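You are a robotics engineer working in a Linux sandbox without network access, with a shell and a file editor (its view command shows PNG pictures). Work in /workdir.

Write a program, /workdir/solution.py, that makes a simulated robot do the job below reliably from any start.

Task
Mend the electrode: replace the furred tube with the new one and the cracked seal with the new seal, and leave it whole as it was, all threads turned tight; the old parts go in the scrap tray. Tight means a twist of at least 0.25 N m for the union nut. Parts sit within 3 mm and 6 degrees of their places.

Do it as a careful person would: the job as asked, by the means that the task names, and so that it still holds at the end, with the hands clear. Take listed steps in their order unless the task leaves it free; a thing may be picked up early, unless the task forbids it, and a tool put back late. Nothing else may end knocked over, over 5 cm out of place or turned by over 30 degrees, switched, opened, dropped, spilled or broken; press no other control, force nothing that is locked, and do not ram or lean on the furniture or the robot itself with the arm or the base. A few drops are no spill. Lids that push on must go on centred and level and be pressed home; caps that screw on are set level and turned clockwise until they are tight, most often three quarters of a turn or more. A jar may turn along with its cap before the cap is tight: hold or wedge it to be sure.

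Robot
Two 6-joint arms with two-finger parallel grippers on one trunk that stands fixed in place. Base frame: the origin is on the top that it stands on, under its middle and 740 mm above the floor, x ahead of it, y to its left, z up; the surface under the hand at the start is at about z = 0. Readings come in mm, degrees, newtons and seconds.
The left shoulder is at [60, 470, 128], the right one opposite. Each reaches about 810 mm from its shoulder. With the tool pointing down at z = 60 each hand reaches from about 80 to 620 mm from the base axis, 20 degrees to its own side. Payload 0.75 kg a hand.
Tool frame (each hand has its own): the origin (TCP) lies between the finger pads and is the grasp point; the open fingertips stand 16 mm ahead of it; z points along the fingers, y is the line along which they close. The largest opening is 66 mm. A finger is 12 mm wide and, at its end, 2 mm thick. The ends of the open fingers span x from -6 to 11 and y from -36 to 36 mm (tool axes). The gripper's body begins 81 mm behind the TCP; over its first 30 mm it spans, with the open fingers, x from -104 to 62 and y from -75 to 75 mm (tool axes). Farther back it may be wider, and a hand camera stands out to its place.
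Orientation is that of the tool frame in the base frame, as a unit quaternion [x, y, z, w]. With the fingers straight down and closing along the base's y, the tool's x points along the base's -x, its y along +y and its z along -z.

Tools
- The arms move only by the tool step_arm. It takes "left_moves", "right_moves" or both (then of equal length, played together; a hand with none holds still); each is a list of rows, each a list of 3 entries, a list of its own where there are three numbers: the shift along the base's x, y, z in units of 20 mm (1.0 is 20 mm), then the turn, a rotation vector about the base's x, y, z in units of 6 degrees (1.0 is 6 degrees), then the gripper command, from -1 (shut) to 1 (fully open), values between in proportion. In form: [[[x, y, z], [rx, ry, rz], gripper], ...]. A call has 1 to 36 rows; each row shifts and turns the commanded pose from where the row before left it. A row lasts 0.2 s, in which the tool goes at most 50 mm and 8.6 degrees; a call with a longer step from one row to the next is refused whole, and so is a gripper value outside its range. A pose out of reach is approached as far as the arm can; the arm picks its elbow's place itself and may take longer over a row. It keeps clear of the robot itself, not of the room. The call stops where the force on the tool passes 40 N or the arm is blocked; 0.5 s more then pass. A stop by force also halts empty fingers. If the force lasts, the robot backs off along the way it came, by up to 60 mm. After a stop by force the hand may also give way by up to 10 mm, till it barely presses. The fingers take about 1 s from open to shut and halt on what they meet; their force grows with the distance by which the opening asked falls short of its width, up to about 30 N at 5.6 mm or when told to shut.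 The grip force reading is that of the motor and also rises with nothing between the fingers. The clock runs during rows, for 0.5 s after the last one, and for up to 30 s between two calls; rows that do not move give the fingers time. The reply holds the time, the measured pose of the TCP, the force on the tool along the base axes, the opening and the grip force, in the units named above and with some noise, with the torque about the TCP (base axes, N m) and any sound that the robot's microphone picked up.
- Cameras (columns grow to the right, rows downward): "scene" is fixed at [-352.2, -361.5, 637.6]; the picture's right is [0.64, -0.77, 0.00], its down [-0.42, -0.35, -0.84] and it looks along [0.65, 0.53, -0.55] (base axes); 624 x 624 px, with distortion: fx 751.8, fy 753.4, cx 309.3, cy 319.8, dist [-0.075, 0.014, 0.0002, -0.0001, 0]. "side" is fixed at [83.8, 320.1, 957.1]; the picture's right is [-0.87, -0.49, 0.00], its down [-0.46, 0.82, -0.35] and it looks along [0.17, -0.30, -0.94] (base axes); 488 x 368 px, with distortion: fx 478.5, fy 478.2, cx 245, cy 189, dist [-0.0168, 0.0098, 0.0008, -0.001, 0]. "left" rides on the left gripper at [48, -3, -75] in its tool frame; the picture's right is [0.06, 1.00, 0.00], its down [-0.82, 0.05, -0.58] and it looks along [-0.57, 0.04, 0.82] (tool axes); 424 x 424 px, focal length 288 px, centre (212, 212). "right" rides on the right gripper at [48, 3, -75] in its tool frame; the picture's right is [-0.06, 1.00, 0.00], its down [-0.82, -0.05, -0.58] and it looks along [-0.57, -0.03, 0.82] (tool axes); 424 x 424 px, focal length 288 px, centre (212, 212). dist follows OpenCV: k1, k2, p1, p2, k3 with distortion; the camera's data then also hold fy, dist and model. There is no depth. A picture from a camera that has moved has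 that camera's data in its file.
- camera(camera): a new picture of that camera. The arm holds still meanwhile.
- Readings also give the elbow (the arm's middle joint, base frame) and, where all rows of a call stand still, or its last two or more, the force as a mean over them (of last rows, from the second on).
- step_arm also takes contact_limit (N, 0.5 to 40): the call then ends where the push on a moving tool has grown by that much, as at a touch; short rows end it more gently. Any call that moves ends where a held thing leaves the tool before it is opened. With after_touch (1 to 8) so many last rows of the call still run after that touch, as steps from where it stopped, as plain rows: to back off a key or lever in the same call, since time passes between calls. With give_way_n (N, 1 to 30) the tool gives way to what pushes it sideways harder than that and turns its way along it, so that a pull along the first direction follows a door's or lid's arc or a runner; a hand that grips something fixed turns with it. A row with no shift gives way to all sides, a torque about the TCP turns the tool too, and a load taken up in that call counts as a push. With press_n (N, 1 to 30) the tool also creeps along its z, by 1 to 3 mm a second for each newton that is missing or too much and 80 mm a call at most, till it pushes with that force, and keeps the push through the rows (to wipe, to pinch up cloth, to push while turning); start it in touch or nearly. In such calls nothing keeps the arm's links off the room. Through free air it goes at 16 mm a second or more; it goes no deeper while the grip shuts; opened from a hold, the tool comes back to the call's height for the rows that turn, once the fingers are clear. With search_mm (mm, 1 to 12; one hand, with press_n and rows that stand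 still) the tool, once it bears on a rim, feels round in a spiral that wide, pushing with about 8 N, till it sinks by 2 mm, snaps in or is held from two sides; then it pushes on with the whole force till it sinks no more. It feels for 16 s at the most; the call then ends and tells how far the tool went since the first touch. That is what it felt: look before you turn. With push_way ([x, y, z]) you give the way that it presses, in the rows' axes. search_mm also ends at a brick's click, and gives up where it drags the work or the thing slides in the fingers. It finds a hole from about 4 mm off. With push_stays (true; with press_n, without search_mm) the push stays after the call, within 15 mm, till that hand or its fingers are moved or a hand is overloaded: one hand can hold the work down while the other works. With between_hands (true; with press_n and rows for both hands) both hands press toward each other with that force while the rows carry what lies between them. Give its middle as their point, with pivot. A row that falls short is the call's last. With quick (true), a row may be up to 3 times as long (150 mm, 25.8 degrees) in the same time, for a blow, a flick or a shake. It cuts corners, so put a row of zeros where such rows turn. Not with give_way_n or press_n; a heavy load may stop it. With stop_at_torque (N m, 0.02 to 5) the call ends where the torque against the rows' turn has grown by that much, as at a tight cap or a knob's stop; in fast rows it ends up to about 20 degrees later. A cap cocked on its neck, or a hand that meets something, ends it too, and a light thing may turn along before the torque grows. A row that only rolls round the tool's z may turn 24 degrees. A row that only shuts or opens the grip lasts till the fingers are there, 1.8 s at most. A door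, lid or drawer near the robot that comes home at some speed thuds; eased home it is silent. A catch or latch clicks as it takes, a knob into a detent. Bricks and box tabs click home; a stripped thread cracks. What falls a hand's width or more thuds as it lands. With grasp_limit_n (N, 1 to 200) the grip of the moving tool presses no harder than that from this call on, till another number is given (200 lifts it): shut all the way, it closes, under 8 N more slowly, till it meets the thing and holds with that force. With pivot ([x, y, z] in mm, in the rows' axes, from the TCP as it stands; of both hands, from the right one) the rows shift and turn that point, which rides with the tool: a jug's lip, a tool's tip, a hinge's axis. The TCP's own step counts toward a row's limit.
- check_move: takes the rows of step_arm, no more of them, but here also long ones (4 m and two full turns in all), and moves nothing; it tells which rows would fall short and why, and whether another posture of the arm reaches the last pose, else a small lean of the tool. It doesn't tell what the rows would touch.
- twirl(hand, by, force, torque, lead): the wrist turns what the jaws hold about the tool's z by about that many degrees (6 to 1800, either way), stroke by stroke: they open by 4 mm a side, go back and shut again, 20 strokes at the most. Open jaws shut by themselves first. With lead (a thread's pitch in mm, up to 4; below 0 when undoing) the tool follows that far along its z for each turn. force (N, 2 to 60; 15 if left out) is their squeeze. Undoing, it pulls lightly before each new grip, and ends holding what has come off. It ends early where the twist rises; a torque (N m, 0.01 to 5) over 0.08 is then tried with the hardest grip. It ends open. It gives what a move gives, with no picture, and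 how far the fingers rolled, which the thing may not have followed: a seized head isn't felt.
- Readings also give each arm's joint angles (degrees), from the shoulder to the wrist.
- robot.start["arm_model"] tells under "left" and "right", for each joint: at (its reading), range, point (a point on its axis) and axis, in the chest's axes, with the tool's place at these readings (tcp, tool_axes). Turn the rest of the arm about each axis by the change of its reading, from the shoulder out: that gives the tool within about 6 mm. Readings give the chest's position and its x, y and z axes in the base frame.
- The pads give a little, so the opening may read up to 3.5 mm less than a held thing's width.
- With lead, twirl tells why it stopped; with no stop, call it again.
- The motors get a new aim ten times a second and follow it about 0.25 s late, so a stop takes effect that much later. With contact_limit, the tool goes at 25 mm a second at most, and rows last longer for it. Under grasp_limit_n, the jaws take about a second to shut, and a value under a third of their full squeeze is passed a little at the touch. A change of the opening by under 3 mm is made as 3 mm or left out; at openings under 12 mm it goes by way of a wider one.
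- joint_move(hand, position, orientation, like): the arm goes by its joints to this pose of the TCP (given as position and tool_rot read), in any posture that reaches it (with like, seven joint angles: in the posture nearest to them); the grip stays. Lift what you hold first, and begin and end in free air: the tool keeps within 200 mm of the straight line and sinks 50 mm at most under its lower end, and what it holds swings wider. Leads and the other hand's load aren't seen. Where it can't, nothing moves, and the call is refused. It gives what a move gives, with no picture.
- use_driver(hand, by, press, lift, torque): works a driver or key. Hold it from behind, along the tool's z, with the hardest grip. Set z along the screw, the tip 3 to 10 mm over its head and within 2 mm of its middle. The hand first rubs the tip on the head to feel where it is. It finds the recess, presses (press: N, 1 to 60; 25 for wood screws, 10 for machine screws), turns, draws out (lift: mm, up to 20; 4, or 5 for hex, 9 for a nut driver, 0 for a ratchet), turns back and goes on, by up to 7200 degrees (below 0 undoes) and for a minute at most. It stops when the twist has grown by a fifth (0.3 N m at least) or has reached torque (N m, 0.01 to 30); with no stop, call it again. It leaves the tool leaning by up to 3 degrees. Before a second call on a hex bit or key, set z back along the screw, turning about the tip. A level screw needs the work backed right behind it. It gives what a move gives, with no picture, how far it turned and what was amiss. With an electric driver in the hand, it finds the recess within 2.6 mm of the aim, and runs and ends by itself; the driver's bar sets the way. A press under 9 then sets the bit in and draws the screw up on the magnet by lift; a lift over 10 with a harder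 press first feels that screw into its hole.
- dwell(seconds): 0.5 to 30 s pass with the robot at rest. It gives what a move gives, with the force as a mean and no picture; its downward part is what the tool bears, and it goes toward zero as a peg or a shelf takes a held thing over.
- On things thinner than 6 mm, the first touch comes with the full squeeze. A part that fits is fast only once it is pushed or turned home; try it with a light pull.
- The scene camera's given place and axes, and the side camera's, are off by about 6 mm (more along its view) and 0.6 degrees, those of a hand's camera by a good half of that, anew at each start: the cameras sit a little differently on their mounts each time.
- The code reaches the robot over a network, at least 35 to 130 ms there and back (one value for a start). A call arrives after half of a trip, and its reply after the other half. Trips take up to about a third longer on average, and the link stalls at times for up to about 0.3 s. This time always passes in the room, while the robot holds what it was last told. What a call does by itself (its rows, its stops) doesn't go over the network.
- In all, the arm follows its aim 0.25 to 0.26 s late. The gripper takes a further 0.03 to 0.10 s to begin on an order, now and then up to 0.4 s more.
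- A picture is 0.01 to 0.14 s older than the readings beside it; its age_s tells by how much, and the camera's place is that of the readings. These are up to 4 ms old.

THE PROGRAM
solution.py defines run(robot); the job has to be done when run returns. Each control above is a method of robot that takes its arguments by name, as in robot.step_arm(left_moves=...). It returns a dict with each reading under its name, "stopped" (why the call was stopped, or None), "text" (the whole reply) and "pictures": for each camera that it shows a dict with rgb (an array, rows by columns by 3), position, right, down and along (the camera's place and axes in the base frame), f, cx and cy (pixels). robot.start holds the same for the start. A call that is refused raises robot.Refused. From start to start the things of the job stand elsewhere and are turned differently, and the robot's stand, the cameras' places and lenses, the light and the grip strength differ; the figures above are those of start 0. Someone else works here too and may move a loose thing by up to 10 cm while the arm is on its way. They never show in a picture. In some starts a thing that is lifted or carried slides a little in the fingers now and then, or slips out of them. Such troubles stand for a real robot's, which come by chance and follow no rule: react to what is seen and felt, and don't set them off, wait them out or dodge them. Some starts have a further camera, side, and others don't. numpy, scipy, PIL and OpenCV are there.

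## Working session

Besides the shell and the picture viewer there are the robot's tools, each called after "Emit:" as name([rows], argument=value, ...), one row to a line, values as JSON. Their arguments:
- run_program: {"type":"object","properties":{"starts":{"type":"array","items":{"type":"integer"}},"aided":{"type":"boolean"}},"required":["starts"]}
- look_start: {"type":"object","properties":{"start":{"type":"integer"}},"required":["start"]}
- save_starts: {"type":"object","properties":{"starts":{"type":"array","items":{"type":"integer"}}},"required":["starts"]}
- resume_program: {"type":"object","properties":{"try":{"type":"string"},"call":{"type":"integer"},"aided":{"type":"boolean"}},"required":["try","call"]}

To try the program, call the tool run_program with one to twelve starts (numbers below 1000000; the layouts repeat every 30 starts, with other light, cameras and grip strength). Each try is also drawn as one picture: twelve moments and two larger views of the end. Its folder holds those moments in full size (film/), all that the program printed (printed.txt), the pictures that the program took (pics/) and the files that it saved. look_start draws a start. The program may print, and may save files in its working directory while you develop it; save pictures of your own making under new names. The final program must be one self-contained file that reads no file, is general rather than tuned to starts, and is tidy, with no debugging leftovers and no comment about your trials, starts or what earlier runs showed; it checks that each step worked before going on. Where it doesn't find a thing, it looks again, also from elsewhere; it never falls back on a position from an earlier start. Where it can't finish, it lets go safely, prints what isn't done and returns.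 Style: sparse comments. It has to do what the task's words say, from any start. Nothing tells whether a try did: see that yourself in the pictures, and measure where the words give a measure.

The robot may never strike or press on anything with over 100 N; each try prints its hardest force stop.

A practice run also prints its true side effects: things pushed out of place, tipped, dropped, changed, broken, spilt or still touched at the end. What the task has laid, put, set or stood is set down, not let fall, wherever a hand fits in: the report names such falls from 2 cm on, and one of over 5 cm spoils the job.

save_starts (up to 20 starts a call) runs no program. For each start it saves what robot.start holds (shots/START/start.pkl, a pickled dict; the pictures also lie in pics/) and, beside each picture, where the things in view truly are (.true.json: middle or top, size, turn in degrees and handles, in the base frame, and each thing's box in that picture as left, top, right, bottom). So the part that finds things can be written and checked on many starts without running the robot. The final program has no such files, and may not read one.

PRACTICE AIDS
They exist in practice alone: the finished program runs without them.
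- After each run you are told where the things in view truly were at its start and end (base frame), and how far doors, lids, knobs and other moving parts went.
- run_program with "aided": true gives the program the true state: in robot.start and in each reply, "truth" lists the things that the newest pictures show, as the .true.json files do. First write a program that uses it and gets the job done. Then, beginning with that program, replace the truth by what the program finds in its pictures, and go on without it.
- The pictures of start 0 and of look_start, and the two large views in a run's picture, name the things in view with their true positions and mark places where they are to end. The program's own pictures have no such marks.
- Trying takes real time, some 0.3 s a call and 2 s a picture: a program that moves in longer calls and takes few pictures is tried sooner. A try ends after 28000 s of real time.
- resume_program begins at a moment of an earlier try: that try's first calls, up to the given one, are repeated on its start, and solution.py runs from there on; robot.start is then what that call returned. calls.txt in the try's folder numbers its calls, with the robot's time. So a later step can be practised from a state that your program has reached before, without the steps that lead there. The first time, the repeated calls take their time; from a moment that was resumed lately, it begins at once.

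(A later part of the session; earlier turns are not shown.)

```bash
cd /workdir; cat src/g_job.py
```

```text
# ---------------------------------------------------------------- the job

# Heights of a part's foot above the table.
HEAD_SEAT, TUBE_SEAT, SEAL_SEAT, PLATE, RAILS, TRAY_FLOOR = 66, 40, 82, 5.8, 14, 4
NUT_TRAVEL, NUT_GRIP, CLEAR, OVER_ELECTRODE = 7, 110, 140, 215
SEAL_PLACE = -50
TIGHT = 0.45

ELECTRODE_HEAD = Part('head', HEAD, 19.2, 200, 89, 11)
UNION_NUT = Part('union nut', NUT, 47.2, 200, 0, 0)
FURRED_TUBE = Part('furred tube', OLD_TUBE, 7.8, 200, 60, 11)
CRACKED_SEAL = Part('cracked seal', OLD_SEAL, 34.3, 8, 3.5, 13)
FRESH_TUBE = Part('new tube', NEW_TUBE, 7.8, 200, 58, 11)
FRESH_SEAL = Part('new seal', NEW_SEAL, 34.3, 8, 3.5, 13)


class Job:
    def __init__(self, robot):
        self.link = Link(robot)
        self.hands = [Hand(self.link, 'left'), Hand(self.link, 'right')]
        self.holder, self.stand = Site('holder', HOLDER), Site('stand', STAND)
        self.rest, self.tray = Site('rest', REST), Site('tray', TRAY)
        self.active = self.held = self.main = None

    # -------- looking

    def park(self, hand, radius=240, swing=35):
        side = np.sign(hand.shoulder[1])
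        hand.jump(tool_pose(hand.shoulder * [1, 1, 0] + radius * toward(-swing * side) + 320 * UP, -swing * side))

    def fixed_views(self):
        names = [name for name in self.link.robot.start['pictures'] if name not in ('left', 'right')]
        return [View(self.link.call('camera', camera=name)['pictures'][name]) for name in names]

    def more_views(self):
        for (radius, swing), hand in itertools.product(((240, 35), (330, 50), (280, 75), (400, 80)), self.hands):
            self.park(hand, radius, swing)
            yield hand.look()
            self.park(hand)

    def find(self, site, views):
        best = 0.0, None
        for view in itertools.chain(views, self.more_views()):
            solids = site.fixed + [s for group in site.loose.values() for s in group]
            best = max(best, view.search(solids, (280, 0), 480), key=lambda b: b[0])
            note('find', site.name, best[0])
            if best[0] > 0.7:
                break
        if best[0] < 0.5:
            raise Trouble(f'the {site.name} was not found')
        site.T, site.errors = best[1], {}

    def survey(self):
        self.holder.put(ELECTRODE_HEAD, HEAD_SEAT)
        self.stand.put(FRESH_TUBE, PLATE)
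        for hand in self.hands:
            self.park(hand)
            if not hand.calibrate():
                self.park(hand, 280, 75)
                hand.calibrate()
                self.park(hand)
        views = self.fixed_views()
        for site in (self.holder, self.stand, self.tray, self.rest):
            self.find(site, views)
        for hand in self.hands:
            self.park(hand)
        self.stand.put(FRESH_SEAL, RAILS, SEAL_PLACE, play=10)
        self.main = self.plan(ELECTRODE_HEAD, [self.holder.at(CLEAR), self.rest.at(CLEAR)]).hand

    def occluders(self, view):
        if not self.held:
            return []
        self.held.check()
        if self.held.part.solids[-1].edges and not self.held.refit(view):
            raise Trouble(f'the {self.held.part.name} is not seen in the fingers')
        return hiding(self.held.part.solids, inv(self.held.hand.mount) @ self.held.G)

    def sight(self, site):
        """Corrects the active hand's pose by the fixture in its picture."""
        hand = self.active
        view = hand.look()
        others = self.occluders(view)
        for reach in (0, 36):
            T, share, count = view.fit_solids(inv(view.T), site.solids(), others, (6, 6, 6, 2, 2, 2), reach=reach)
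            if share > 0.6 and count > 50:
                hand.correct(view, inv(T))
                site.errors[hand] = hand.error
                note('sight', site.name, reach, share, count, hand.error, self.held.foot() if self.held else '', seen(self))
                return view
        raise Trouble(f'lost sight of the {site.name}')

    def lock_on(self, site):
        """The active hand's first close look at a fixture, which may be some centimetres off or reversed."""
        hand = self.active
        view = hand.look()
        others, solids, fits = self.occluders(view), placed(site.solids(), inv(site.T)), []
        for W, along in itertools.product([site.T] if site.errors else [site.T, site.reversed()], (0, -15, 15)):
            T = inv(view.T) @ W
            T[:3, 3] += along * unit(T[:3, 3])
            fits.append(view.fit_solids(T, solids, others, (9, 9, 9, 3, 3, 3), reach=70))
        T, share, count = max(fits, key=lambda f: f[1] * f[2])
        note('lock', site.name, [(round(f[1], 2), f[2]) for f in fits])
        if share < 0.55 or count < 50:
            raise Trouble(f'lost sight of the {site.name}')
        if not site.errors:
            W = view.T @ T
            eye = view.T[:3, 3] * [1, 1, 0]
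            level = pose(rv=(0, 0, bearing(W[:3, 0])))
            site.T = pose(eye - (level @ inv(T))[:3, 3] * [1, 1, 0]) @ level
        hand.correct(view, site.T @ inv(T))
        site.errors[hand] = hand.error
        note('locked', site.T[:3, 3], bearing(site.T[:3, 0]), hand.error)

    # -------- moving

    def plan(self, part, feet, least=0, hands=None):
        """The hand and the least tilt with which a part is brought to these places well within reach."""
        for tilt, hand in itertools.product(range(least, 45), hands or self.hands):
            grasp = Grasp(hand, part, tilt)
            if all(hand.spare_reach(grasp.tool(foot)) > 45 for foot in feet):
                return grasp
        raise Trouble(f'the {part.name} is out of reach')

    def clearance(self, hand, T, opening, sites):
        points = hand.bulk(T, opening)
        return min(solid.distance(points) for site in sites for solid in site.solids())

    def use(self, hand):
        if self.active not in (None, hand):
            self.rise()
            self.park(self.active)
        self.active = hand

    def headroom(self):
        """The least height of the tool at which it and its load pass over everything."""
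        hang = self.held.G[2, 3] if self.held else 16
        return max(hang, 16) + (OVER_ELECTRODE - 16 if ELECTRODE_HEAD in self.holder.loose else CLEAR)

    def rise(self):
        now = self.active.pose()
        if now[2, 3] < self.headroom() - 5:
            self.active.glide(raised(now, self.headroom() - now[2, 3]), speed=14)

    def travel(self, goal):
        self.rise()
        self.active.glide(raised(goal, max(self.headroom() - goal[2, 3], 0)))
        if goal[2, 3] < self.headroom():
            self.active.glide(goal, speed=14)

    def arrive(self, site, goal, back):
        """Brings the tool to where it is drawn back from the goal along its axis, and looks."""
        hand = self.active
        hand.error = site.errors.get(hand, hand.error)
        hand.bias, hand.friction = BIAS, FRICTION
        view_pose = goal @ pose((0, 0, -back))
        if hand not in site.errors:
            self.travel(view_pose @ pose((0, 0, -max(self.headroom() - view_pose[2, 3], 0))))
            self.lock_on(site)
            return False
        self.travel(view_pose)
        return self.sight(site)

    def approach(self, site, goal_of, back):
        while not (view := self.arrive(site, goal_of(), back)):
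            pass
        return view

    def take(self, grasp, site, where):
        """Grips a part that has the pose where; the tool starts above it."""
        hand, part = self.active, grasp.part
        goal = where @ inv(grasp.G)
        hand.glide(raised(goal, 40), raised(goal, 12), speed=10)
        self.sight(site)
        hand.grip = part.width + 16
        hand.glide(goal, speed=4)
        hand.settle(goal, part.pad, across=1.3, height=1.2)
        miss = hand.miss(goal, part.pad)
        note('take', part.name, miss)
        if norm(miss[:2]) > 3 or abs(miss[2]) > 2.5:
            raise Trouble(f'the hand does not come to the {part.name}')
        hand.relax()
        hand.set_grip(0, min(part.force, 12))
        if part.force > 12:
            hand.set_grip(0, part.force)
        note('took', hand.width(), hand.read('grasp_force'), hand.miss(goal, part.pad), seen(self))
        grasp.G = inv(hand.pose()) @ where
        grasp.G[1, 3] -= apply(grasp.G, (0, 0, part.height))[1]
        grasp.check()
        self.held = grasp
        site.loose.pop(part, None)

    def lower(self, site, seat, offset=(0, 0, 0), step=4.0):
        """Lowers the held part step by step along the fixture's axis, until it goes no deeper."""
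        grasp, stalls = self.held, 0
        while stalls < 2:
            z = grasp.foot()[2]
            goal = max(z - step - 2 * stalls, seat - 1.5)
            self.active.glide(grasp.tool(site.at(goal) + offset), speed=4)
            note('lower', grasp.foot() - site.at(0), lean(grasp.pose()), np.array(self.active.read('ft_force')), seen(self))
            if grasp.foot()[2] < seat + 0.8:
                break
            stalls = stalls + 1 if grasp.foot()[2] > z - 0.7 else 0
        return grasp.foot()[2]

    def line_up(self, site, z, offset=(0, 0, 0), across=0.7):
        grasp, hand = self.held, self.active
        for _ in range(3):
            hand.settle(grasp.tool(site.at(z) + offset), grasp.G[:3, 3], across=across, height=2)
            self.sight(site)
            if norm((grasp.foot() - site.at(z) - offset)[:2]) < across + 0.5 and lean(grasp.pose()) < 2.5:
                break

    def insert(self, site, entry, seat, slack):
        """Lines the held part up with its foot at the entry's height, and lowers it to its seat."""
        grasp, hand = self.held, self.active
        for k in range(7):
            offset = toward(137 * k) * min(0.6 * k, 1.5)
            hand.glide(grasp.tool(site.at(entry) + offset), speed=6)
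            self.sight(site)
            self.line_up(site, entry, offset)
            if self.lower(site, seat, offset) < seat + slack:
                return
        raise Trouble(f'the {grasp.part.name} does not go into the {site.name}')

    def let_go(self, opening=OPEN):
        self.active.relax()
        self.active.set_grip(self.held.part.width + 8, 200)
        self.held = None
        if opening > self.active.grip:
            self.active.set_grip(opening)

    def upright(self, site, z, y=0):
        return standing(site.at(z, y), self.active.outward(site.at(z, y)))

    # -------- the union nut

    def onto_nut(self):
        self.use(self.main)
        hand, holder = self.main, self.holder

        def at(z):
            return tool_pose(holder.at(z), hand.outward(holder.at(z)))

        hand.set_grip(OPEN)
        self.approach(holder, lambda: at(NUT_GRIP), OVER_ELECTRODE - NUT_GRIP)
        hand.jump(at(OVER_ELECTRODE))
        hand.glide(at(OVER_ELECTRODE - 20), at(135), speed=12)
        self.sight(holder)
        hand.glide(at(NUT_GRIP), speed=6)
        hand.settle(at(NUT_GRIP))
        hand.relax()

    def grip_nut(self, twist):
        hand = self.main
        hand.roll(twist)
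        hand.set_grip(0)
        if abs(hand.width() - UNION_NUT.width) > 3.5:
            raise Trouble('the union nut is not in the fingers')

    def undo_nut(self):
        hand, holder = self.main, self.holder
        self.onto_nut()
        for _ in range(5):
            self.grip_nut(-160)
            hand.roll(160)
            hand.set_grip(OPEN)
        hand.roll(0)
        holder.loose[ELECTRODE_HEAD] = placed(NUT, pose((0, 0, HEAD_SEAT + NUT_TRAVEL))) + placed(SHANK, pose((0, 0, HEAD_SEAT)))

    def tighten_nut(self):
        hand, holder = self.main, self.holder
        self.onto_nut()
        for stroke in range(8):
            self.grip_nut(160)
            if stroke < 3:
                tight = hand.roll(-160, stop_at_torque=TIGHT)
            else:
                for a in range(150, -161, -10):
                    hand.roll(a, rate=6)
                    note(a, hand.twist(), hand.read('torque')[2], extra(self.link.last), seen(self))
                    tight = hand.read('torque')[2] > 0.6
                    if tight:
                        break
            note('stroke', tight, hand.twist(), np.array(hand.read('torque')), seen(self))
            hand.set_grip(OPEN)
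            if tight:
                break
        hand.roll(0)
        self.rise()
        self.park(hand)

    # -------- the head

    def head_grasp(self):
        self.use(self.main)
        return self.plan(ELECTRODE_HEAD, [self.holder.at(131)], 12, [self.main])

    def park_head(self):
        grasp, hand, holder, rest = self.head_grasp(), self.main, self.holder, self.rest
        self.take(grasp, holder, self.upright(holder, HEAD_SEAT))
        hand.glide(grasp.tool(holder.at(90)), speed=5)
        hand.glide(grasp.tool(holder.at(CLEAR)), speed=10)
        holder.put(FURRED_TUBE, TUBE_SEAT, play=2)
        holder.put(CRACKED_SEAL, SEAL_SEAT)
        self.approach(rest, lambda: grasp.tool(rest.at(31)), 30)
        self.insert(rest, 31, PLATE, 3)
        self.let_go()
        rest.put(ELECTRODE_HEAD, PLATE, play=3)

    def look_at_rest(self):
        self.use(self.main)
        grasp = self.head_grasp()
        self.approach(self.rest, lambda: grasp.tool(self.rest.at(31)), 20)

    def return_head(self):
        grasp, hand, holder, rest = self.head_grasp(), self.main, self.holder, self.rest
        hand.set_grip(OPEN)
        view = self.approach(rest, lambda: grasp.tool(rest.at(PLATE)), 45)
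        where = self.spot(view, ELECTRODE_HEAD, self.upright(rest, PLATE), (1.5, 1.5, 0.3, 2, 2, 0.01), rest)
        self.take(grasp, rest, where)
        hand.glide(grasp.tool(rest.at(40)), speed=5)
        self.approach(holder, lambda: grasp.tool(holder.at(131)), 14)
        hand.glide(grasp.tool(holder.at(132)), speed=6)
        self.line_up(holder, 131)
        if self.lower(holder, 92, step=7) > 96:
            raise Trouble('the head does not go over the tube')
        self.insert(holder, 91, HEAD_SEAT, 2.5)
        self.let_go()
        holder.loose = {ELECTRODE_HEAD: placed(NUT, pose((0, 0, HEAD_SEAT + NUT_TRAVEL))) + placed(SHANK, pose((0, 0, HEAD_SEAT)))}

    def spot(self, view, part, guess, sigma, site, reach=0):
        """The pose of a loose part in a close view."""
        others = [s for other, group in site.loose.items() if other is not part for s in group]
        others = placed(site.fixed + others, inv(view.T) @ site.T)
        T = inv(view.T) @ guess
        T, share, count = view.fit_solids(T, part.solids, others, sigma, frame=T, reach=reach, step=1.5)
        note('spot', part.name, share, count, (view.T @ T)[:3, 3] - site.at(0), lean(view.T @ T), seen(self))
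        if share < 0.5:
            raise Trouble(f'the {part.name} is not where it was')
        W = view.T @ T
        return standing(W[:3, 3], self.active.outward(W[:3, 3]), W[:3, 2])

    # -------- the old parts

    def over_tray(self):
        """Looks at the tray from above it, until it is seen to stay where it is."""
        hand, tray = self.active, self.tray
        for _ in range(4):
            middle = tray.at(12)
            self.travel(tool_pose(middle, hand.outward(middle), 25) @ pose((0, 0, -215)))
            view = hand.look()
            quality, T = view.search(TRAY, middle, 130, self.occluders(view))
            note('tray', quality, T[:3, 3] if quality else '', seen(self, 'tray'))
            if quality < 0.4:
                raise Trouble('lost sight of the tray')
            tray.T = T
            if norm(tray.at(12) - middle) < 20:
                return

    def tube_lay(self, hand):
        """The heading and the place in the tray at which this hand lays the tube down."""
        tray = self.tray
        outward = hand.outward(tray.at(0))
        off = (bearing(tray.T[:3, 1]) - outward + 90) % 180 - 90
        heading = outward + off - np.clip(off, -20, 20)

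        def room(x):
            T = tool_pose(apply(tray.T, (x, 0, 30)) - 25 * toward(heading), heading, 35)
            return self.clearance(hand, T, 20, (self.stand, self.holder, self.rest))

        return heading, max((-14, 14), key=room)

    def scrap_tube(self):
        holder, tray = self.holder, self.tray
        grasp = self.plan(FURRED_TUBE, [holder.at(TUBE_SEAT), tray.at(0) * 0.9 + holder.at(0) * 0.1])
        hand = grasp.hand
        self.use(hand)
        hand.set_grip(OPEN)
        self.approach(holder, lambda: grasp.tool(holder.at(TUBE_SEAT)), 55)
        self.take(grasp, holder, self.upright(holder, TUBE_SEAT))
        hand.glide(grasp.tool(holder.at(95)), speed=8)
        self.over_tray()
        heading, self.tube_side = self.tube_lay(hand)
        end = apply(tray.T, (self.tube_side, 0, TRAY_FLOOR + 3)) + 42 * toward(heading)

        def tool(angle, tilt, lift):
            pad = end + FURRED_TUBE.height * (UP * np.cos(np.radians(angle)) - toward(heading) * np.sin(np.radians(angle)))
            return tool_pose(pad + lift * UP, heading, tilt) @ pose(-FURRED_TUBE.pad)

        tilts = range(max(grasp.tilt + 15, 28), 60)
        tilt = next((t for t in tilts if hand.spare_reach(tool(t - grasp.tilt, t, 10)) > 25), 60)
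        first = tilt - grasp.tilt
        hand.glide(tool(first, tilt, 70) @ pose((0, 0, -30)), tool(first, tilt, 15))
        hand.glide(*[tool(angle, tilt, -3) for angle in np.linspace(first, 78, 6)], speed=5)
        note('laid', hand.width(), hand.pose()[:3, 3], tool(78, tilt, -3)[:3, 3], seen(self, 'furred', 'tray'))
        grasp.check()
        self.let_go(0)
        hand.glide(hand.pose() @ pose((0, 0, -50)), speed=10)

    def scrap_seal(self):
        holder, tray = self.holder, self.tray
        grasp = self.plan(CRACKED_SEAL, [holder.at(SEAL_SEAT), tray.at(0) * 0.9 + holder.at(0) * 0.1])
        hand = grasp.hand
        self.use(hand)
        hand.set_grip(OPEN)
        self.approach(holder, lambda: grasp.tool(holder.at(SEAL_SEAT)), 50)
        self.take(grasp, holder, self.upright(holder, SEAL_SEAT))
        hand.glide(grasp.tool(holder.at(100)), speed=5)
        old = tray.T
        self.over_tray()
        side = -np.sign(self.tube_side * (old[:3, 0] @ tray.T[:3, 0]))
        place = min((apply(tray.T, (15 * side, y, TRAY_FLOOR)) for y in (-25, 25)), key=lambda p: norm(p - hand.shoulder))
        hand.glide(grasp.tool(place + 45 * UP))
        hand.glide(grasp.tool(place + 2 * UP), speed=5)
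        note('laid', hand.width(), grasp.foot(), seen(self, 'cracked', 'furred', 'tray'))
        grasp.check()
        self.let_go(0)
        hand.glide(raised(hand.pose(), 40), speed=10)

    # -------- the new parts

    def fit_tube(self):
        holder, stand = self.holder, self.stand
        grasp = self.plan(FRESH_TUBE, [holder.at(70), stand.at(PLATE)])
        hand = grasp.hand
        self.use(hand)
        hand.set_grip(OPEN)
        self.approach(stand, lambda: grasp.tool(stand.at(PLATE)), 60)
        self.take(grasp, stand, self.upright(stand, PLATE))
        hand.glide(grasp.tool(stand.at(35)), speed=6)
        self.approach(holder, lambda: grasp.tool(holder.at(92)), 14)
        hand.glide(grasp.tool(holder.at(95)), speed=6)
        self.line_up(holder, 93, across=1.5)
        self.insert(holder, 70, TUBE_SEAT, 4)
        self.let_go()
        holder.put(FRESH_TUBE, TUBE_SEAT, play=2)
        hand.glide(raised(hand.pose(), 50), speed=10)
        self.spot(self.sight(holder), FRESH_TUBE, self.upright(holder, TUBE_SEAT), (0.5, 0.5, 5, 2, 2, 0.01), holder)

    def fit_seal(self):
        holder, stand = self.holder, self.stand
        grasp = self.plan(FRESH_SEAL, [holder.at(86), stand.at(RAILS, SEAL_PLACE)])
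        hand = grasp.hand
        self.use(hand)
        hand.set_grip(OPEN)
        view = self.approach(stand, lambda: grasp.tool(stand.at(RAILS, SEAL_PLACE)), 70)
        where = self.spot(view, FRESH_SEAL, self.upright(stand, RAILS, SEAL_PLACE), (8, 8, 4, 8, 8, 0.01), stand, 36)
        self.take(grasp, stand, where)
        hand.glide(raised(hand.pose(), 20), speed=6)
        self.approach(holder, lambda: grasp.tool(holder.at(132)), 14)
        hand.glide(grasp.tool(holder.at(134)), speed=6)
        self.line_up(holder, 133, across=2)
        self.insert(holder, 88, SEAL_SEAT, 1.5)
        self.let_go()
        holder.put(FRESH_SEAL, SEAL_SEAT, play=2)
        hand.glide(raised(hand.pose(), 20), speed=6)
        self.spot(self.sight(holder), FRESH_SEAL, self.upright(holder, SEAL_SEAT), (3, 3, 3, 6, 6, 0.01), holder)
```

```bash
cd /workdir; cat src/c_view.py; cat dev/e10.py dev/dbg.py dev/tr.py mk.sh
```

```text
# ---------------------------------------------------------------- fitting solids to a picture

# Hue counts for more than brightness, which shading changes.
HUE = 2.2 * np.eye(3) - 1.2 / 3
# Weights on the logarithms of red, green and blue that set a colour off from the table.
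TINTS = {BLUE: (0, -3, 3), RED: (1, -0.5, -0.5), BLACK: (0.3, -0.9, -0.7), GREEN: (-0.3, 2, -1.7)}


class View:
    def __init__(self, picture):
        rgb = np.ascontiguousarray(picture['rgb'])
        self.K = np.array([[picture['f'], 0, picture['cx'] - 0.5],
                           [0, picture.get('fy', picture['f']), picture['cy'] - 0.5], [0, 0, 1]])
        if 'dist' in picture:
            rgb = cv2.undistort(rgb, self.K, np.array(picture['dist'], float))
        self.rgb = rgb
        self.img = cv2.GaussianBlur(rgb.astype(np.float32), (0, 0), 0.6)
        axes = np.array([picture['right'], picture['down'], picture['along']]).T
        self.T = pose(picture['position'], Rot.from_matrix(axes).as_rotvec(degrees=True))
        self.blind = np.zeros(rgb.shape[:2], bool)

    def pixels(self, P):
        q = P @ self.K.T
        return q[..., :2] / np.maximum(q[..., 2:], 1e-3)

    def rays(self, uv):
        return unit(np.c_[uv, np.ones(len(uv))] @ np.linalg.inv(self.K).T)

    def normals(self, P, tangents):
        return unit(self.pixels(P + 0.1 * tangents) - self.pixels(P))[:, ::-1] * [1, -1]

    def shows(self, P):
        uv = self.pixels(P)
        ok = (P[:, 2] > 10) & (uv > 3).all(1) & (uv < np.array(self.blind.shape[::-1]) - 4).all(1)
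        ok[ok] = ~self.blind[uv[ok, 1].astype(int), uv[ok, 0].astype(int)]
        return ok

    def sample(self, uv):
        uv = uv.astype(np.float32)
        return cv2.remap(self.img, uv[..., 0], uv[..., 1], cv2.INTER_LINEAR, borderMode=cv2.BORDER_REPLICATE)

    def edges(self, solids, others=(), step=2.5):
        """Visible edge points of solids in the camera's frame, their image normals and expected contrast."""
        parts = [s.outline(step) for s in solids if s.edges]
        P, tangents = np.vstack([p for p, _ in parts]), np.vstack([t for _, t in parts])
        keep = self.shows(P)
        P, uv, n = P[keep], self.pixels(P[keep]), self.normals(P[keep], tangents[keep])
        everything = list(solids) + list(others)
        depth, colour, which = cast(everything, self.rays(np.vstack([uv + k * n for k in (-1.6, -0.3, 0.3, 1.6)])))
        depth, which = depth.reshape(4, -1)[1:3], which.reshape(4, -1)
        tone = np.log(colour.reshape(4, -1, 3) + 15) @ HUE
        change, far = tone[2] - tone[1], np.linalg.norm(P, axis=1)
        size = np.linalg.norm(change, axis=1)
        ok = (np.abs(depth - far).min(0) < 3.5) & (depth.min(0) > far - 5) & (size > 0.15)
        ok &= np.linalg.norm(tone[3] - tone[0] - change, axis=1) < 0.75 * size
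        ok &= np.array([s.colour != UNKNOWN for s in everything] + [True])[which].all(0)
        return P[ok], n[ok], unit(change[ok])

    def response(self, uv, n, change, reach):
        s = np.arange(-reach - 1, reach + 1.01, 0.5)
        profile = self.sample(uv[:, None] + s[None, :, None] * n[:, None])
        level = cv2.blur(profile, (9, 1))[:, 2:-2] + 15
        rise = ((profile[:, 4:] - profile[:, :-4]) / level) @ HUE
        along = np.einsum('nsc,nc->ns', rise, change)
        slope = np.einsum('nsc,nc->ns', profile[:, 3:-1] - profile[:, 1:-3], change @ HUE / level.mean(1))
        return s[2:-2], along * np.clip(along / (np.linalg.norm(rise, axis=2) + 1e-6), 0, 1), slope

    def match(self, uv, n, change, reach):
        """For each edge point, the way along its normal to the picture's edge, and a weight."""
        s, strength, slope = self.response(uv, n, change, reach)
        peak = np.zeros_like(strength)
        top = (slope[:, 1:-1] >= slope[:, :-2]) & (slope[:, 1:-1] > slope[:, 2:])
        peak[:, 1:-1] = top * np.tanh(strength[:, 1:-1] / 0.35) * np.exp(-0.5 * (s[1:-1] / reach) ** 2)
        i, k = np.arange(len(uv)), np.clip(peak.argmax(1), 1, len(s) - 2)
        a, b, c = slope[i, k - 1], slope[i, k], slope[i, k + 1]
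        shift = s[k] + 0.25 * np.clip((c - a) / np.maximum(2 * b - a - c, 1e-6), -1, 1)
        return shift, (peak[i, k] > 0.1) * np.clip(strength[i, k] / 0.2, 0, 1)

    def slide(self, P, n, change, reach):
        """Turn about the camera that best lays the edge points on the picture's edges."""
        uv = self.pixels(P)
        s, strength, _ = self.response(uv, n, change, int(reach * 1.5) + 10)
        strength = cv2.dilate(np.tanh(np.maximum(strength, 0) / 0.3), np.ones((1, 5)))
        strength -= cv2.blur(strength, (31, 1))
        grid = np.arange(-reach, reach + 1, 2.0)
        shifts = np.stack(np.meshgrid(grid, grid), -1).reshape(-1, 2)
        index = np.clip(np.rint((shifts @ n.T - s[0]) * 2).astype(int), 0, len(s) - 1)
        best = shifts[strength[np.arange(len(uv)), index].mean(1).argmax()]
        return pose(rv=np.degrees(np.cross(*self.rays(uv.mean(0) + np.array([[0, 0], best])))))

    def fit(self, T, edges_at, sigma, frame=None, reach=0):
        """Refines the pose T (camera frame) of a thing whose edges are edges_at(T).

        sigma tells how far it may shift and turn along the axes of frame (the camera's if left out).
        Returns the pose, the share of edge points that lie on edges of the picture, and their number.
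        """
        first, frame = T, np.eye(4) if frame is None else frame
        stiffness = np.diag(np.array(sigma, float) ** -2)
        for r in (reach, reach // 2) if reach > 8 else ():
            P, n, change = edges_at(T)
            if len(P) >= 10:
                T = self.slide(P, n, change, r) @ T
        for r in (7, 5, 4, 3, 2.5, 2):
            P, n, change = edges_at(T)
            if len(P) < 10:
                return first, 0.0, 0
            shift, weight = self.match(self.pixels(P), n, change, r)
            goal, local = self.pixels(P) + shift[:, None] * n, apply(inv(T), P)
            for _ in range(3):
                P = apply(T, local)
                uv = self.pixels(P)
                error = ((goal - uv) * n).sum(1)
                g = np.c_[n * self.K[0, 0], -((uv - self.K[:2, 2]) * n).sum(1)] / P[:, 2:] @ frame[:3, :3]
                J = np.c_[g, np.radians(np.cross(apply(inv(frame), P), g))]
                w = weight / (1 + (error / (0.2 * r)) ** 2)
                off = gap(np.eye(4), inv(frame) @ T @ inv(first) @ frame)
                x = np.linalg.solve(J.T @ (J * w[:, None]) + stiffness, J.T @ (w * error) - stiffness @ off)
                T = frame @ pose(x[:3], x[3:]) @ inv(frame) @ T
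        good = (weight > 0.3) & (np.abs(error) < 1)
        return T, float(good.mean()), int(good.sum())

    def fit_solids(self, T, solids, others, sigma, frame=None, reach=0, step=2.5):
        return self.fit(T, lambda X: self.edges(placed(solids, X), others, step), sigma, frame, reach)

    def tones(self, colour, places):
        """How much of this colour the picture shows at these places; nan where it does not see them."""
        P = apply(inv(self.T), places)
        tone = np.log(self.sample(self.pixels(P)) + 15) @ TINTS[colour]
        return np.where(self.shows(P.reshape(-1, 3)).reshape(tone.shape), tone, np.nan).astype(np.float32)

    def footprints(self, slab, middle, radius, count=3):
        """The likeliest poses, within radius of middle, of a box that stands on the table."""
        cell, half = 3.0, (slab.a, slab.b)
        n = int((radius + max(half)) / cell)
        x, y = np.meshgrid(*[np.arange(-n, n + 1, dtype=np.float32) * cell] * 2)
        maps = [self.tones(slab.colour, np.dstack([x + middle[0], y + middle[1], 0 * x + z])) for z in (0, slab.h)]
        peaks = []
        for yaw in range(0, 180, 4):
            frame, turn = pose((*middle[:2], 0), (0, 0, yaw)), cv2.getRotationMatrix2D((n, n), yaw, 1)
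            foot, top = (cv2.warpAffine(m, turn, m.shape, borderValue=np.nan) for m in maps)
            eye, score = apply(inv(frame), self.T[:3, 3]), 0
            for k, side in itertools.product((0, 1), (-1, 1)):
                tone = np.where(side * (eye[k] - (x, y)[k]) > 0, foot, top)
                edge = np.roll(tone, side, 1 - k) - np.roll(tone, -side, 1 - k)
                edge = np.tanh(np.maximum(np.nan_to_num(edge), 0) / 0.3)
                edge = cv2.blur(edge, (1, int(1.8 * half[1] / cell)) if k == 0 else (int(1.8 * half[0] / cell), 1))
                score = score + np.sqrt(np.abs(np.roll(edge, -side * round(half[k] / cell), 1 - k)))
            score *= np.hypot(x, y) < radius
            for _ in range(count):
                i, j = np.unravel_index(score.argmax(), score.shape)
                peaks.append((score[i, j], frame @ pose((x[i, j], y[i, j], 0))))
                score[max(i - 5, 0):i + 6, max(j - 5, 0):j + 6] = 0
        best = []
        for _, T in sorted(peaks, key=lambda p: -p[0]):
            if len(best) < count and all(norm(T[:3, 3] - B[:3, 3]) > 15 for B in best):
                best.append(T)
        return best

    def on_level(self, T, z):
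        """The upright pose at height z (base frame) that looks like the pose T (camera frame)."""
        W, eye = self.T @ T, self.T[:3, 3]
        return pose(eye + (W[:3, 3] - eye) * (z - eye[2]) / (W[2, 3] - eye[2]), (0, 0, bearing(W[:3, 0])))

    def search(self, solids, middle, radius, others=()):
        """How well the solids, of which the first is a box on the table, fit at best, and where."""
        best = 0.0, None
        for place, flip in itertools.product(self.footprints(solids[0], middle, radius), (0, 180)):
            T = inv(self.T) @ place @ pose(rv=(0, 0, flip)) @ inv(solids[0].T)
            T, share, count = self.fit_solids(T, solids, others, (8, 8, 4, 1, 1, 6), frame=T)
            best = max(best, (share * count / (count + 15), self.on_level(T, 0)), key=lambda b: b[0])
        return best


_c2=Link.call
def _seen(self,name,**kw):
    r=_c2(self,name,**kw)
    if 'truth' in r:
        if not hasattr(self,'known'): self.known={}
        for t in r['truth']:
            if 'centre' in t: self.known[t['name']]=t
    if 'heard' in r['text']: note('HEARD',[l for l in r['text'].split('\n') if 'heard' in l])
    return r
Link.call=_seen
def seen(job,*names):
    K=getattr(job.link,'known',{})
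    if not names:
        names={'head':('shank',),}.get(job.held.part.name,(job.held.part.name,)) if job.held else ('nut','new')
    return ' '.join('%s%s t%s'%(n.split()[-1],[int(x) for x in t['centre']],t['tilt']) for n,t in K.items() if any(k in n for k in names))
@wrapped
def run(robot):
    job=Job(robot)
    for step in (job.survey,job.look_at_rest,job.undo_nut,job.park_head,job.scrap_tube,job.scrap_seal,job.fit_tube,job.fit_seal,job.return_head,job.tighten_nut):
        note('=====',step.__name__,job.link.last['clock']); step()
    print('done')
import pickle as _pk, os as _os, traceback as _tb
LOG=[]; NOTES=[]
_call=Link.call
def _logged(self,name,**kw):
    r=_call(self,name,**kw)
    d=dict(r); LOG.append((name,kw,d))
    if r.get('stopped'): note('STOP',name,r['stopped'])
    return r
Link.call=_logged
def note(*a):
    NOTES.append('%d '%len(LOG)+' '.join(str(np.round(x,2).tolist()) if isinstance(x,(np.ndarray,float,np.floating)) else str(x) for x in a))
def extra(r): return [l for l in r['text'].split('\n') if not l.startswith(('left_','right_','chest','clock','left joints','right joints'))]
def truth(r,*names):
    return ['%s %s t%s'%(t['name'].split()[-1] if 'new' not in t['name'] else t['name'],t['centre'],t.get('tilt')) for t in r.get('truth',[]) if 'centre' in t and any(n in t['name'] for n in names)]
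def draw(view, solids, others=(), scale=2, crop=(0,0,424,300)):
    P,n,ch=view.edges(solids,others)
    im=cv2.resize((255*(view.rgb/255.)**0.75).astype(np.uint8),None,fx=scale,fy=scale,interpolation=cv2.INTER_CUBIC)
    if len(P):
        uv=view.pixels(P); sh,w=view.match(uv,n,ch,2)
        for p,s_,w_ in zip((uv+0.5)*scale-0.5,sh,w):
            cv2.circle(im,(int(p[0]*16),int(p[1]*16)),14,(255,255,0) if w_>0.3 and abs(s_)<1 else (255,0,255),-1,cv2.LINE_AA,4)
    if crop: im=im[crop[1]*scale:crop[3]*scale,crop[0]*scale:crop[2]*scale]
    return np.ascontiguousarray(im[...,::-1])
_fs=View.fit_solids
DRAW=True
def _fit_solids(self,T,solids,others,*a,**k):
    r=_fs(self,T,solids,others,*a,**k)
    if DRAW:
        _fit_solids.n+=1
        im=draw(self,placed(solids,r[0]),others,crop=(0,0,424,300) if self.rgb.shape[0]==424 else None)
        cv2.putText(im,'%d %.2f %d'%(len(LOG),r[1],r[2]),(5,30),0,0.9,(0,255,255),2)
        cv2.imwrite('fit_%04d_%03d.jpg'%(len(LOG),_fit_solids.n),im)
    return r
_fit_solids.n=0
View.fit_solids=_fit_solids
def wrapped(f):
    def run(robot):
        try: f(robot)
        except Exception: note(_tb.format_exc()); print(_tb.format_exc()[-600:])
        finally:
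            _pk.dump([('start',{},robot.start)]+LOG,open('log.pkl','wb')); open('notes.txt','w').write('\n'.join(NOTES)+'\n')
    return run
from lib import *
np.set_printoptions(precision=1,suppress=True,linewidth=250)
run,name,a,b=sys.argv[1],sys.argv[2],int(sys.argv[3]),int(sys.argv[4])
log=load(run)
class RB: start=log[0][2]
link=Link(RB); L=Hand(link,name); cmd=L.reading()
for i,(n,kw,r) in enumerate(log[1:b+1],1):
    if 'left_position' in r: link.last=r
    for row in kw.get(name+'_moves',[]): cmd=moved(cmd,np.r_[np.array(row[0])*20,np.array(row[1])*6])
    if n=='joint_move' and kw['hand']==name: cmd=pose(kw['position'],Rot.from_quat(kw['orientation']).as_rotvec(degrees=True))
    if r.get('stopped') or 'out of reach' in r['text']: cmd=L.reading()
    if i>=a:
        q=L.joints(L.reading())
        if n=='camera': print(i,'camera',kw['camera'])
        else: print(i,len(kw.get(name+'_moves',[])),L.reading()[:3,3],'q',q,'e',np.array2string(L.joints(cmd)-q,precision=2),'F',np.array(L.read('ft_force')),L.width(),L.read('grasp_force'),[(t['name'][-5:],t['centre'],t['tilt']) for t in r.get('truth',[]) if 'centre' in t and any(k in t['name'] for k in sys.argv[5:])],r.get('stopped') or '',[l for l in extra(r) if 'stops so far' not in l] or '')
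#!/bin/bash
cd /workdir; cat src/[a-g]_*.py dev/dbg.py "$@" > solution.py
```

```bash
cd /workdir; cat runs/019_start11/notes.txt | cut -c1-260; cat dev/lib.py; cd dev; python tr.py 019_start0 left 50 64 shank tip nut guard | cut -c1-420
```

```text
0 ===== survey 0.0
6 find holder 0.85
6 find stand 0.86
6 find tray 0.82
6 find rest 0.8
8 ===== look_at_rest 7.6
11 lock rest [(0.99, 282), (0.99, 282), (0.59, 148), (0.45, 102), (0.49, 106), (0.61, 173)]
11 locked [247.75, 231.15, 0.0] 3.13 [0.35, 0.92, -1.62, 0.82, -0.32, -0.0]
14 sight rest 0 0.96 255 [-0.82, 1.29, -1.19, 1.03, -0.31, -0.11]  tube[140, -162, 49] t0 seal[140, -212, 17] t0 nut[160, 0, 91] t0
14 ===== undo_nut 13.8
18 lock holder [(0.57, 95), (0.3, 37), (0.49, 88), (0.48, 87), (0.3, 37), (0.23, 51)]
18 locked [149.92, -10.01, 0.0] 3.25 [-2.68, -1.75, -0.41, -1.32, 1.1, -0.14]
20 sight holder 0 0.98 217 [-7.11, -7.68, -0.41, 0.78, -0.21, 0.14]  tube[140, -162, 49] t0 seal[140, -212, 17] t0 nut[160, 0, 91] t0
23 sight holder 0 0.88 172 [-7.58, -7.45, -0.26, 0.58, -0.3, 0.08]  tube[140, -162, 49] t0 seal[140, -212, 17] t0 nut[160, 0, 91] t0
52 ===== park_head 84.2
54 sight holder 0 0.84 112 [-8.15, -7.1, -0.82, 0.54, -1.04, -0.14]  tube[140, -162, 49] t0 seal[140, -212, 17] t0 nut[160, 0, 98] t0
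57 take head [0.47, -0.23, 0.38, -0.49, -0.57, 0.07]
60 took 18.9 33.5 [0.17, 0.11, 0.08, -0.33, -0.54, 0.14] tube[140, -162, 49] t0 seal[140, -212, 17] t0 nut[160, 0, 98] t0
64 HEARD ['heard: pop, thud']
66 held 20 0.27 [-15.83, -2.17, 1.24, 1.32, -9.54, -0.14]
66 Traceback (most recent call last):
  File "solution.py", line 1238, in run
    try: f(robot)
         ~^^^^^^^
  File "solution.py", line 1262, in run
    note('=====',step.__name__,job.link.last['clock']); step()
                                                        ~~~~^^
  File "solution.py", line 1046, in park_head
    self.approach(rest, lambda: grasp.tool(rest.at(31)), 30)
    ~~~~~~~~~~~~~^^^^^^^^^^^^^^^^^^^^^^^^^^^^^^^^^^^^^^^^^^^
  File "solution.py", line 905, in approach
    while not (view := self.arrive(site, goal_of(), back)):
                       ~~~~~~~~~~~^^^^^^^^^^^^^^^^^^^^^^^
  File "solution.py", line 902, in arrive
    return self.sight(site)
           ~~~~~~~~~~^^^^^^
  File "solution.py", line 823, in sight
    others = self.occluders(view)
  File "solution.py", line 816, in occluders
    raise Trouble(f'the {self.held.part.name} is not seen in the fingers')
<run_path>.Trouble: the head is not seen in the fingers

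import glob,pickle,sys,os
for _f in sorted(glob.glob('/workdir/src/*.py')): exec(compile(open(_f).read(),_f,'exec'))
exec(open('/workdir/dev/dbg.py').read())
View.fit_solids=_fs
def tile(ims, cols, out='/workdir/v/m.png'):
    h = max(i.shape[0] for i in ims); w = max(i.shape[1] for i in ims)
    cols = min(cols, len(ims))
    W = np.zeros((h * ((len(ims) + cols - 1) // cols), w * cols, 3), np.uint8)
    for k, i in enumerate(ims): W[k // cols * h:k // cols * h + i.shape[0], k % cols * w:k % cols * w + i.shape[1]] = i
    cv2.imwrite(out, W)
def load(run): return pickle.load(open(glob.glob('/workdir/runs/%s*/log.pkl'%run)[0],'rb'))
def fmask(v):
    m=np.zeros((424,424),np.uint8)
    cv2.fillPoly(m,[np.array([(0,190),(135,130),(140,190),(65,424),(0,424)]),np.array([(424,175),(285,130),(280,195),(360,424),(424,424)])],1)
    v.blind=m>0
50 13 [213.8 104.6 175.3] q [67.4  1.6 98.7 -0.5 70.1  0.4] e [-0.16  0.02 -0.07  0.13 -0.33 -0.27] F [ 0.9 -1.1  5.5] 65.9 0.1 [('shank', [210.0, 100.0, 113.0], 0), ('guard', [210.0, 99.0, 129.0], 0), ('n nut', [210.0, 100.0, 98.0], 0), ('e tip', [210.0, 100.0, 162.0], 0)]  
51 camera left
52 4 [214.5 102.9 161.9] q [ 67.2   2.5 100.1  -0.1  67.9   0.2] e [-0.36  0.05 -0.09  0.27 -0.16 -0.59] F [-1.3 -1.5  5.1] 34.9 0.0 [('shank', [210.0, 100.0, 113.0], 0), ('guard', [210.0, 99.0, 129.0], 0), ('n nut', [210.0, 100.0, 98.0], 0), ('e tip', [210.0, 100.0, 162.0], 0)]  
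53 1 [215.6 102.5 164.7] q [67.3  2.6 99.5 -0.5 68.6  0.3] e [-0.05 -0.89 -0.58 -0.03 -0.02 -0.06] F [-3.5  6.2 -5.4] 34.9 0.1 [('shank', [210.0, 100.0, 113.0], 0), ('guard', [210.0, 99.0, 129.0], 0), ('n nut', [210.0, 100.0, 98.0], 0), ('e tip', [210.0, 100.0, 162.0], 0)]  
54 1 [215.8 102.7 165. ] q [67.3  2.6 99.5 -0.6 68.5  0.3] e [ 0.01 -0.71  0.26  0.13 -0.12 -0.01] F [ 1.8 -3.8  2.6] 34.9 0.0 [('shank', [210.0, 100.0, 113.0], 0), ('guard', [210.0, 99.0, 129.0], 0), ('n nut', [210.0, 100.0, 98.0], 0), ('e tip', [210.0, 100.0, 162.0], 0)]  
55 1 [214.6 104.1 162.8] q [67.3  2.6 99.9 -0.4 68.6  0.2] e [-0.   -0.84  0.1   0.18 -0.26  0.05] F [ 3.2 -4.7  3.2] 34.9 0.1 [('shank', [210.0, 100.0, 113.0], 0), ('guard', [210.0, 99.0, 129.0], 0), ('n nut', [210.0, 100.0, 98.0], 0), ('e tip', [210.0, 100.0, 162.0], 0)]  
56 1 [214.4 104.3 162.8] q [67.2  2.6 99.9 -0.2 68.6  0.2] e [ 0.07 -0.77 -0.37 -0.13 -0.21  0.02] F [-3.3  6.  -4.4] 34.9 0.1 [('shank', [210.0, 100.0, 113.0], 0), ('guard', [210.0, 99.0, 129.0], 0), ('n nut', [210.0, 100.0, 98.0], 0), ('e tip', [210.0, 100.0, 162.0], 0)]  
57 3 [214.8 103.9 162.9] q [67.1  2.6 99.9 -0.2 68.5  0.1] e [ 0.12 -0.76 -0.37 -0.17 -0.05  0.08] F [-3.1  3.2  0. ] 19.8 11.2 [('shank', [210.0, 100.0, 113.0], 0), ('guard', [210.0, 99.0, 129.0], 0), ('n nut', [210.0, 100.0, 98.0], 0), ('e tip', [210.0, 100.0, 162.0], 0)]  
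58 3 [214.7 104.1 162.9] q [67.3  2.6 99.8 -0.4 68.6  0.5] e [ 0.   -0.8  -0.31  0.07 -0.21 -0.26] F [-1.2  3.3  0.1] 19.4 29.2 [('shank', [210.0, 100.0, 113.0], 0), ('guard', [210.0, 99.0, 129.0], 0), ('n nut', [210.0, 100.0, 98.0], 0), ('e tip', [210.0, 100.0, 162.0], 0)]  
59 5 [214.  103.8 181. ] q [67.4  2.6 96.2 -0.4 73.2  0.7] e [-0.18 -2.56 -0.86  0.11 -0.07 -0.26] F [ -1.2  -0.2 -12.1] 19.4 29.6 [('shank', [210.0, 100.0, 131.0], 0), ('guard', [210.0, 99.0, 140.0], 0), ('n nut', [210.0, 99.0, 109.0], 0), ('e tip', [209.0, 100.0, 180.0], 0)]  
60 6 [213.9 103.4 228.2] q [67.4  2.1 87.7 -0.4 82.4  0.6] e [-0.3  -2.62 -1.26  0.11  0.16 -0.36] F [  0.6  -3.4 -11.7] 19.4 29.7 [('shank', [210.0, 100.0, 178.0], 0), ('guard', [210.0, 99.0, 187.0], 0), ('n nut', [210.0, 100.0, 156.0], 0), ('e tip', [209.0, 100.0, 227.0], 0)]  
61 1 [213.1 104.6 233.9] q [67.4  2.  86.7 -0.4 83.8  0.6] e [-0.03 -0.6  -1.55 -0.03  0.38 -0.03] F [ -2.6   9.6 -11.2] 19.4 29.5 [('shank', [209.0, 101.0, 184.0], 0), ('guard', [209.0, 101.0, 192.0], 0), ('n nut', [209.0, 101.0, 161.0], 0), ('e tip', [209.0, 101.0, 232.0], 0)]  
62 12 [293.7 338.5 237.3] q [ 29.7 -23.8 112.3  -0.5  81.4   1. ] e [-0.26 -1.28 -0.21  0.16 -0.18 -0.05] F [ 7.9 -5.3  5.7] 18.7 28.5 [('shank', [219.0, 292.0, 19.0], 84), ('guard', [172.0, 222.0, 18.0], 107), ('n nut', [212.0, 270.0, 24.0], 90), ('e tip', [291.0, 337.0, 235.0], 2)]  ['heard: pop, thud']
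63 6 [296.5 337.7 157.6] q [ 29.5 -21.5 125.8  -0.4  65.7   1.1] e [ 0.25  0.06 -0.12 -0.26 -0.    0.29] F [-0.2  1.8  5.3] 18.7 28.7 [('shank', [219.0, 292.0, 19.0], 84), ('guard', [172.0, 222.0, 18.0], 107), ('n nut', [212.0, 270.0, 24.0], 90), ('e tip', [294.0, 336.0, 155.0], 2)]  
64 camera left
```

```bash
cd /workdir; ls runs/019_start0 runs/019_start0/film runs/019_start0/pics | head -120; cat runs/019_start0/printed.txt | tail -30; cat runs/019_start0/calls.txt | tail -20 | cut -c1-200
```

```text
runs/019_start0:
calls.txt
film
film.png
fit_0006_001.jpg
fit_0006_002.jpg
fit_0006_003.jpg
fit_0006_004.jpg
fit_0006_005.jpg
fit_0006_006.jpg
fit_0006_007.jpg
fit_0006_008.jpg
fit_0006_009.jpg
fit_0006_010.jpg
fit_0006_011.jpg
fit_0006_012.jpg
fit_0006_013.jpg
fit_0006_014.jpg
fit_0006_015.jpg
fit_0006_016.jpg
fit_0006_017.jpg
fit_0006_018.jpg
fit_0006_019.jpg
fit_0006_020.jpg
fit_0006_021.jpg
fit_0006_022.jpg
fit_0006_023.jpg
fit_0006_024.jpg
fit_0011_025.jpg
fit_0011_026.jpg
fit_0011_027.jpg
fit_0011_028.jpg
fit_0011_029.jpg
fit_0011_030.jpg
fit_0014_031.jpg
fit_0018_032.jpg
fit_0018_033.jpg
fit_0018_034.jpg
fit_0018_035.jpg
fit_0018_036.jpg
fit_0018_037.jpg
fit_0020_038.jpg
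fit_0023_039.jpg
fit_0051_040.jpg
fit_0064_041.jpg
fit_0064_042.jpg
fit_0064_043.jpg
fit_0064_044.jpg
fit_0064_045.jpg
fit_0064_046.jpg
fit_0064_047.jpg
fit_0064_048.jpg
fit_0064_049.jpg
fit_0064_050.jpg
fit_0064_051.jpg
fit_0064_052.jpg
fit_0064_053.jpg
fit_0064_054.jpg
fit_0064_055.jpg
fit_0064_056.jpg
fit_0064_057.jpg
fit_0064_058.jpg
fit_0064_059.jpg
fit_0064_060.jpg
log.pkl
notes.txt
pics
printed.txt
solution.py

runs/019_start0/film:
00_0s.png
01_10s.png
02_16s.png
03_27s.png
04_41s.png
05_47s.png
06_58s.png
07_63s.png
08_74s.png
09_86s.png
10_92s.png
11_101s.png

runs/019_start0/pics:
000_left.json
000_left.png
000_right.json
000_right.png
000_scene.json
000_scene.png
000_side.json
000_side.png
002_left.json
002_left.png
004_right.json
004_right.png
005_scene.json
005_scene.png
006_side.json
006_side.png
012_left.json
012_left.png
015_left.json
015_left.png
020_left.json
020_left.png
022_left.json
022_left.png
026_left.json
026_left.png
064_left.json
064_left.png
080_left.json
080_left.png
rasp.tool(rest.at(31)), 30)
    ~~~~~~~~~~~~~^^^^^^^^^^^^^^^^^^^^^^^^^^^^^^^^^^^^^^^^^^^
  File "solution.py", line 905, in approach
    while not (view := self.arrive(site, goal_of(), back)):
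                       ~~~~~~~~~~~^^^^^^^^^^^^^^^^^^^^^^^
  File "solution.py", line 902, in arrive
    return self.sight(site)
           ~~~~~~~~~~^^^^^^
  File "solution.py", line 823, in sight
    others = self.occluders(view)
  File "solution.py", line 816, in occluders
    raise Trouble(f'the {self.held.part.name} is not seen in the fingers')
<run_path>.Trouble: the head is not seen in the fingers

45 72.3 s step_arm
46 73.9 s step_arm
47 77.5 s step_arm
48 78.8 s step_arm
49 81.0 s step_arm
50 84.1 s step_arm
51 84.2 s camera
52 85.7 s step_arm
53 86.4 s step_arm
54 87.2 s step_arm
55 87.9 s step_arm
56 88.7 s step_arm
57 90.6 s step_arm
58 91.8 s step_arm
59 93.3 s step_arm
60 95.1 s step_arm
61 95.9 s step_arm
62 98.8 s step_arm
63 100.6 s step_arm
64 100.6 s camera
```

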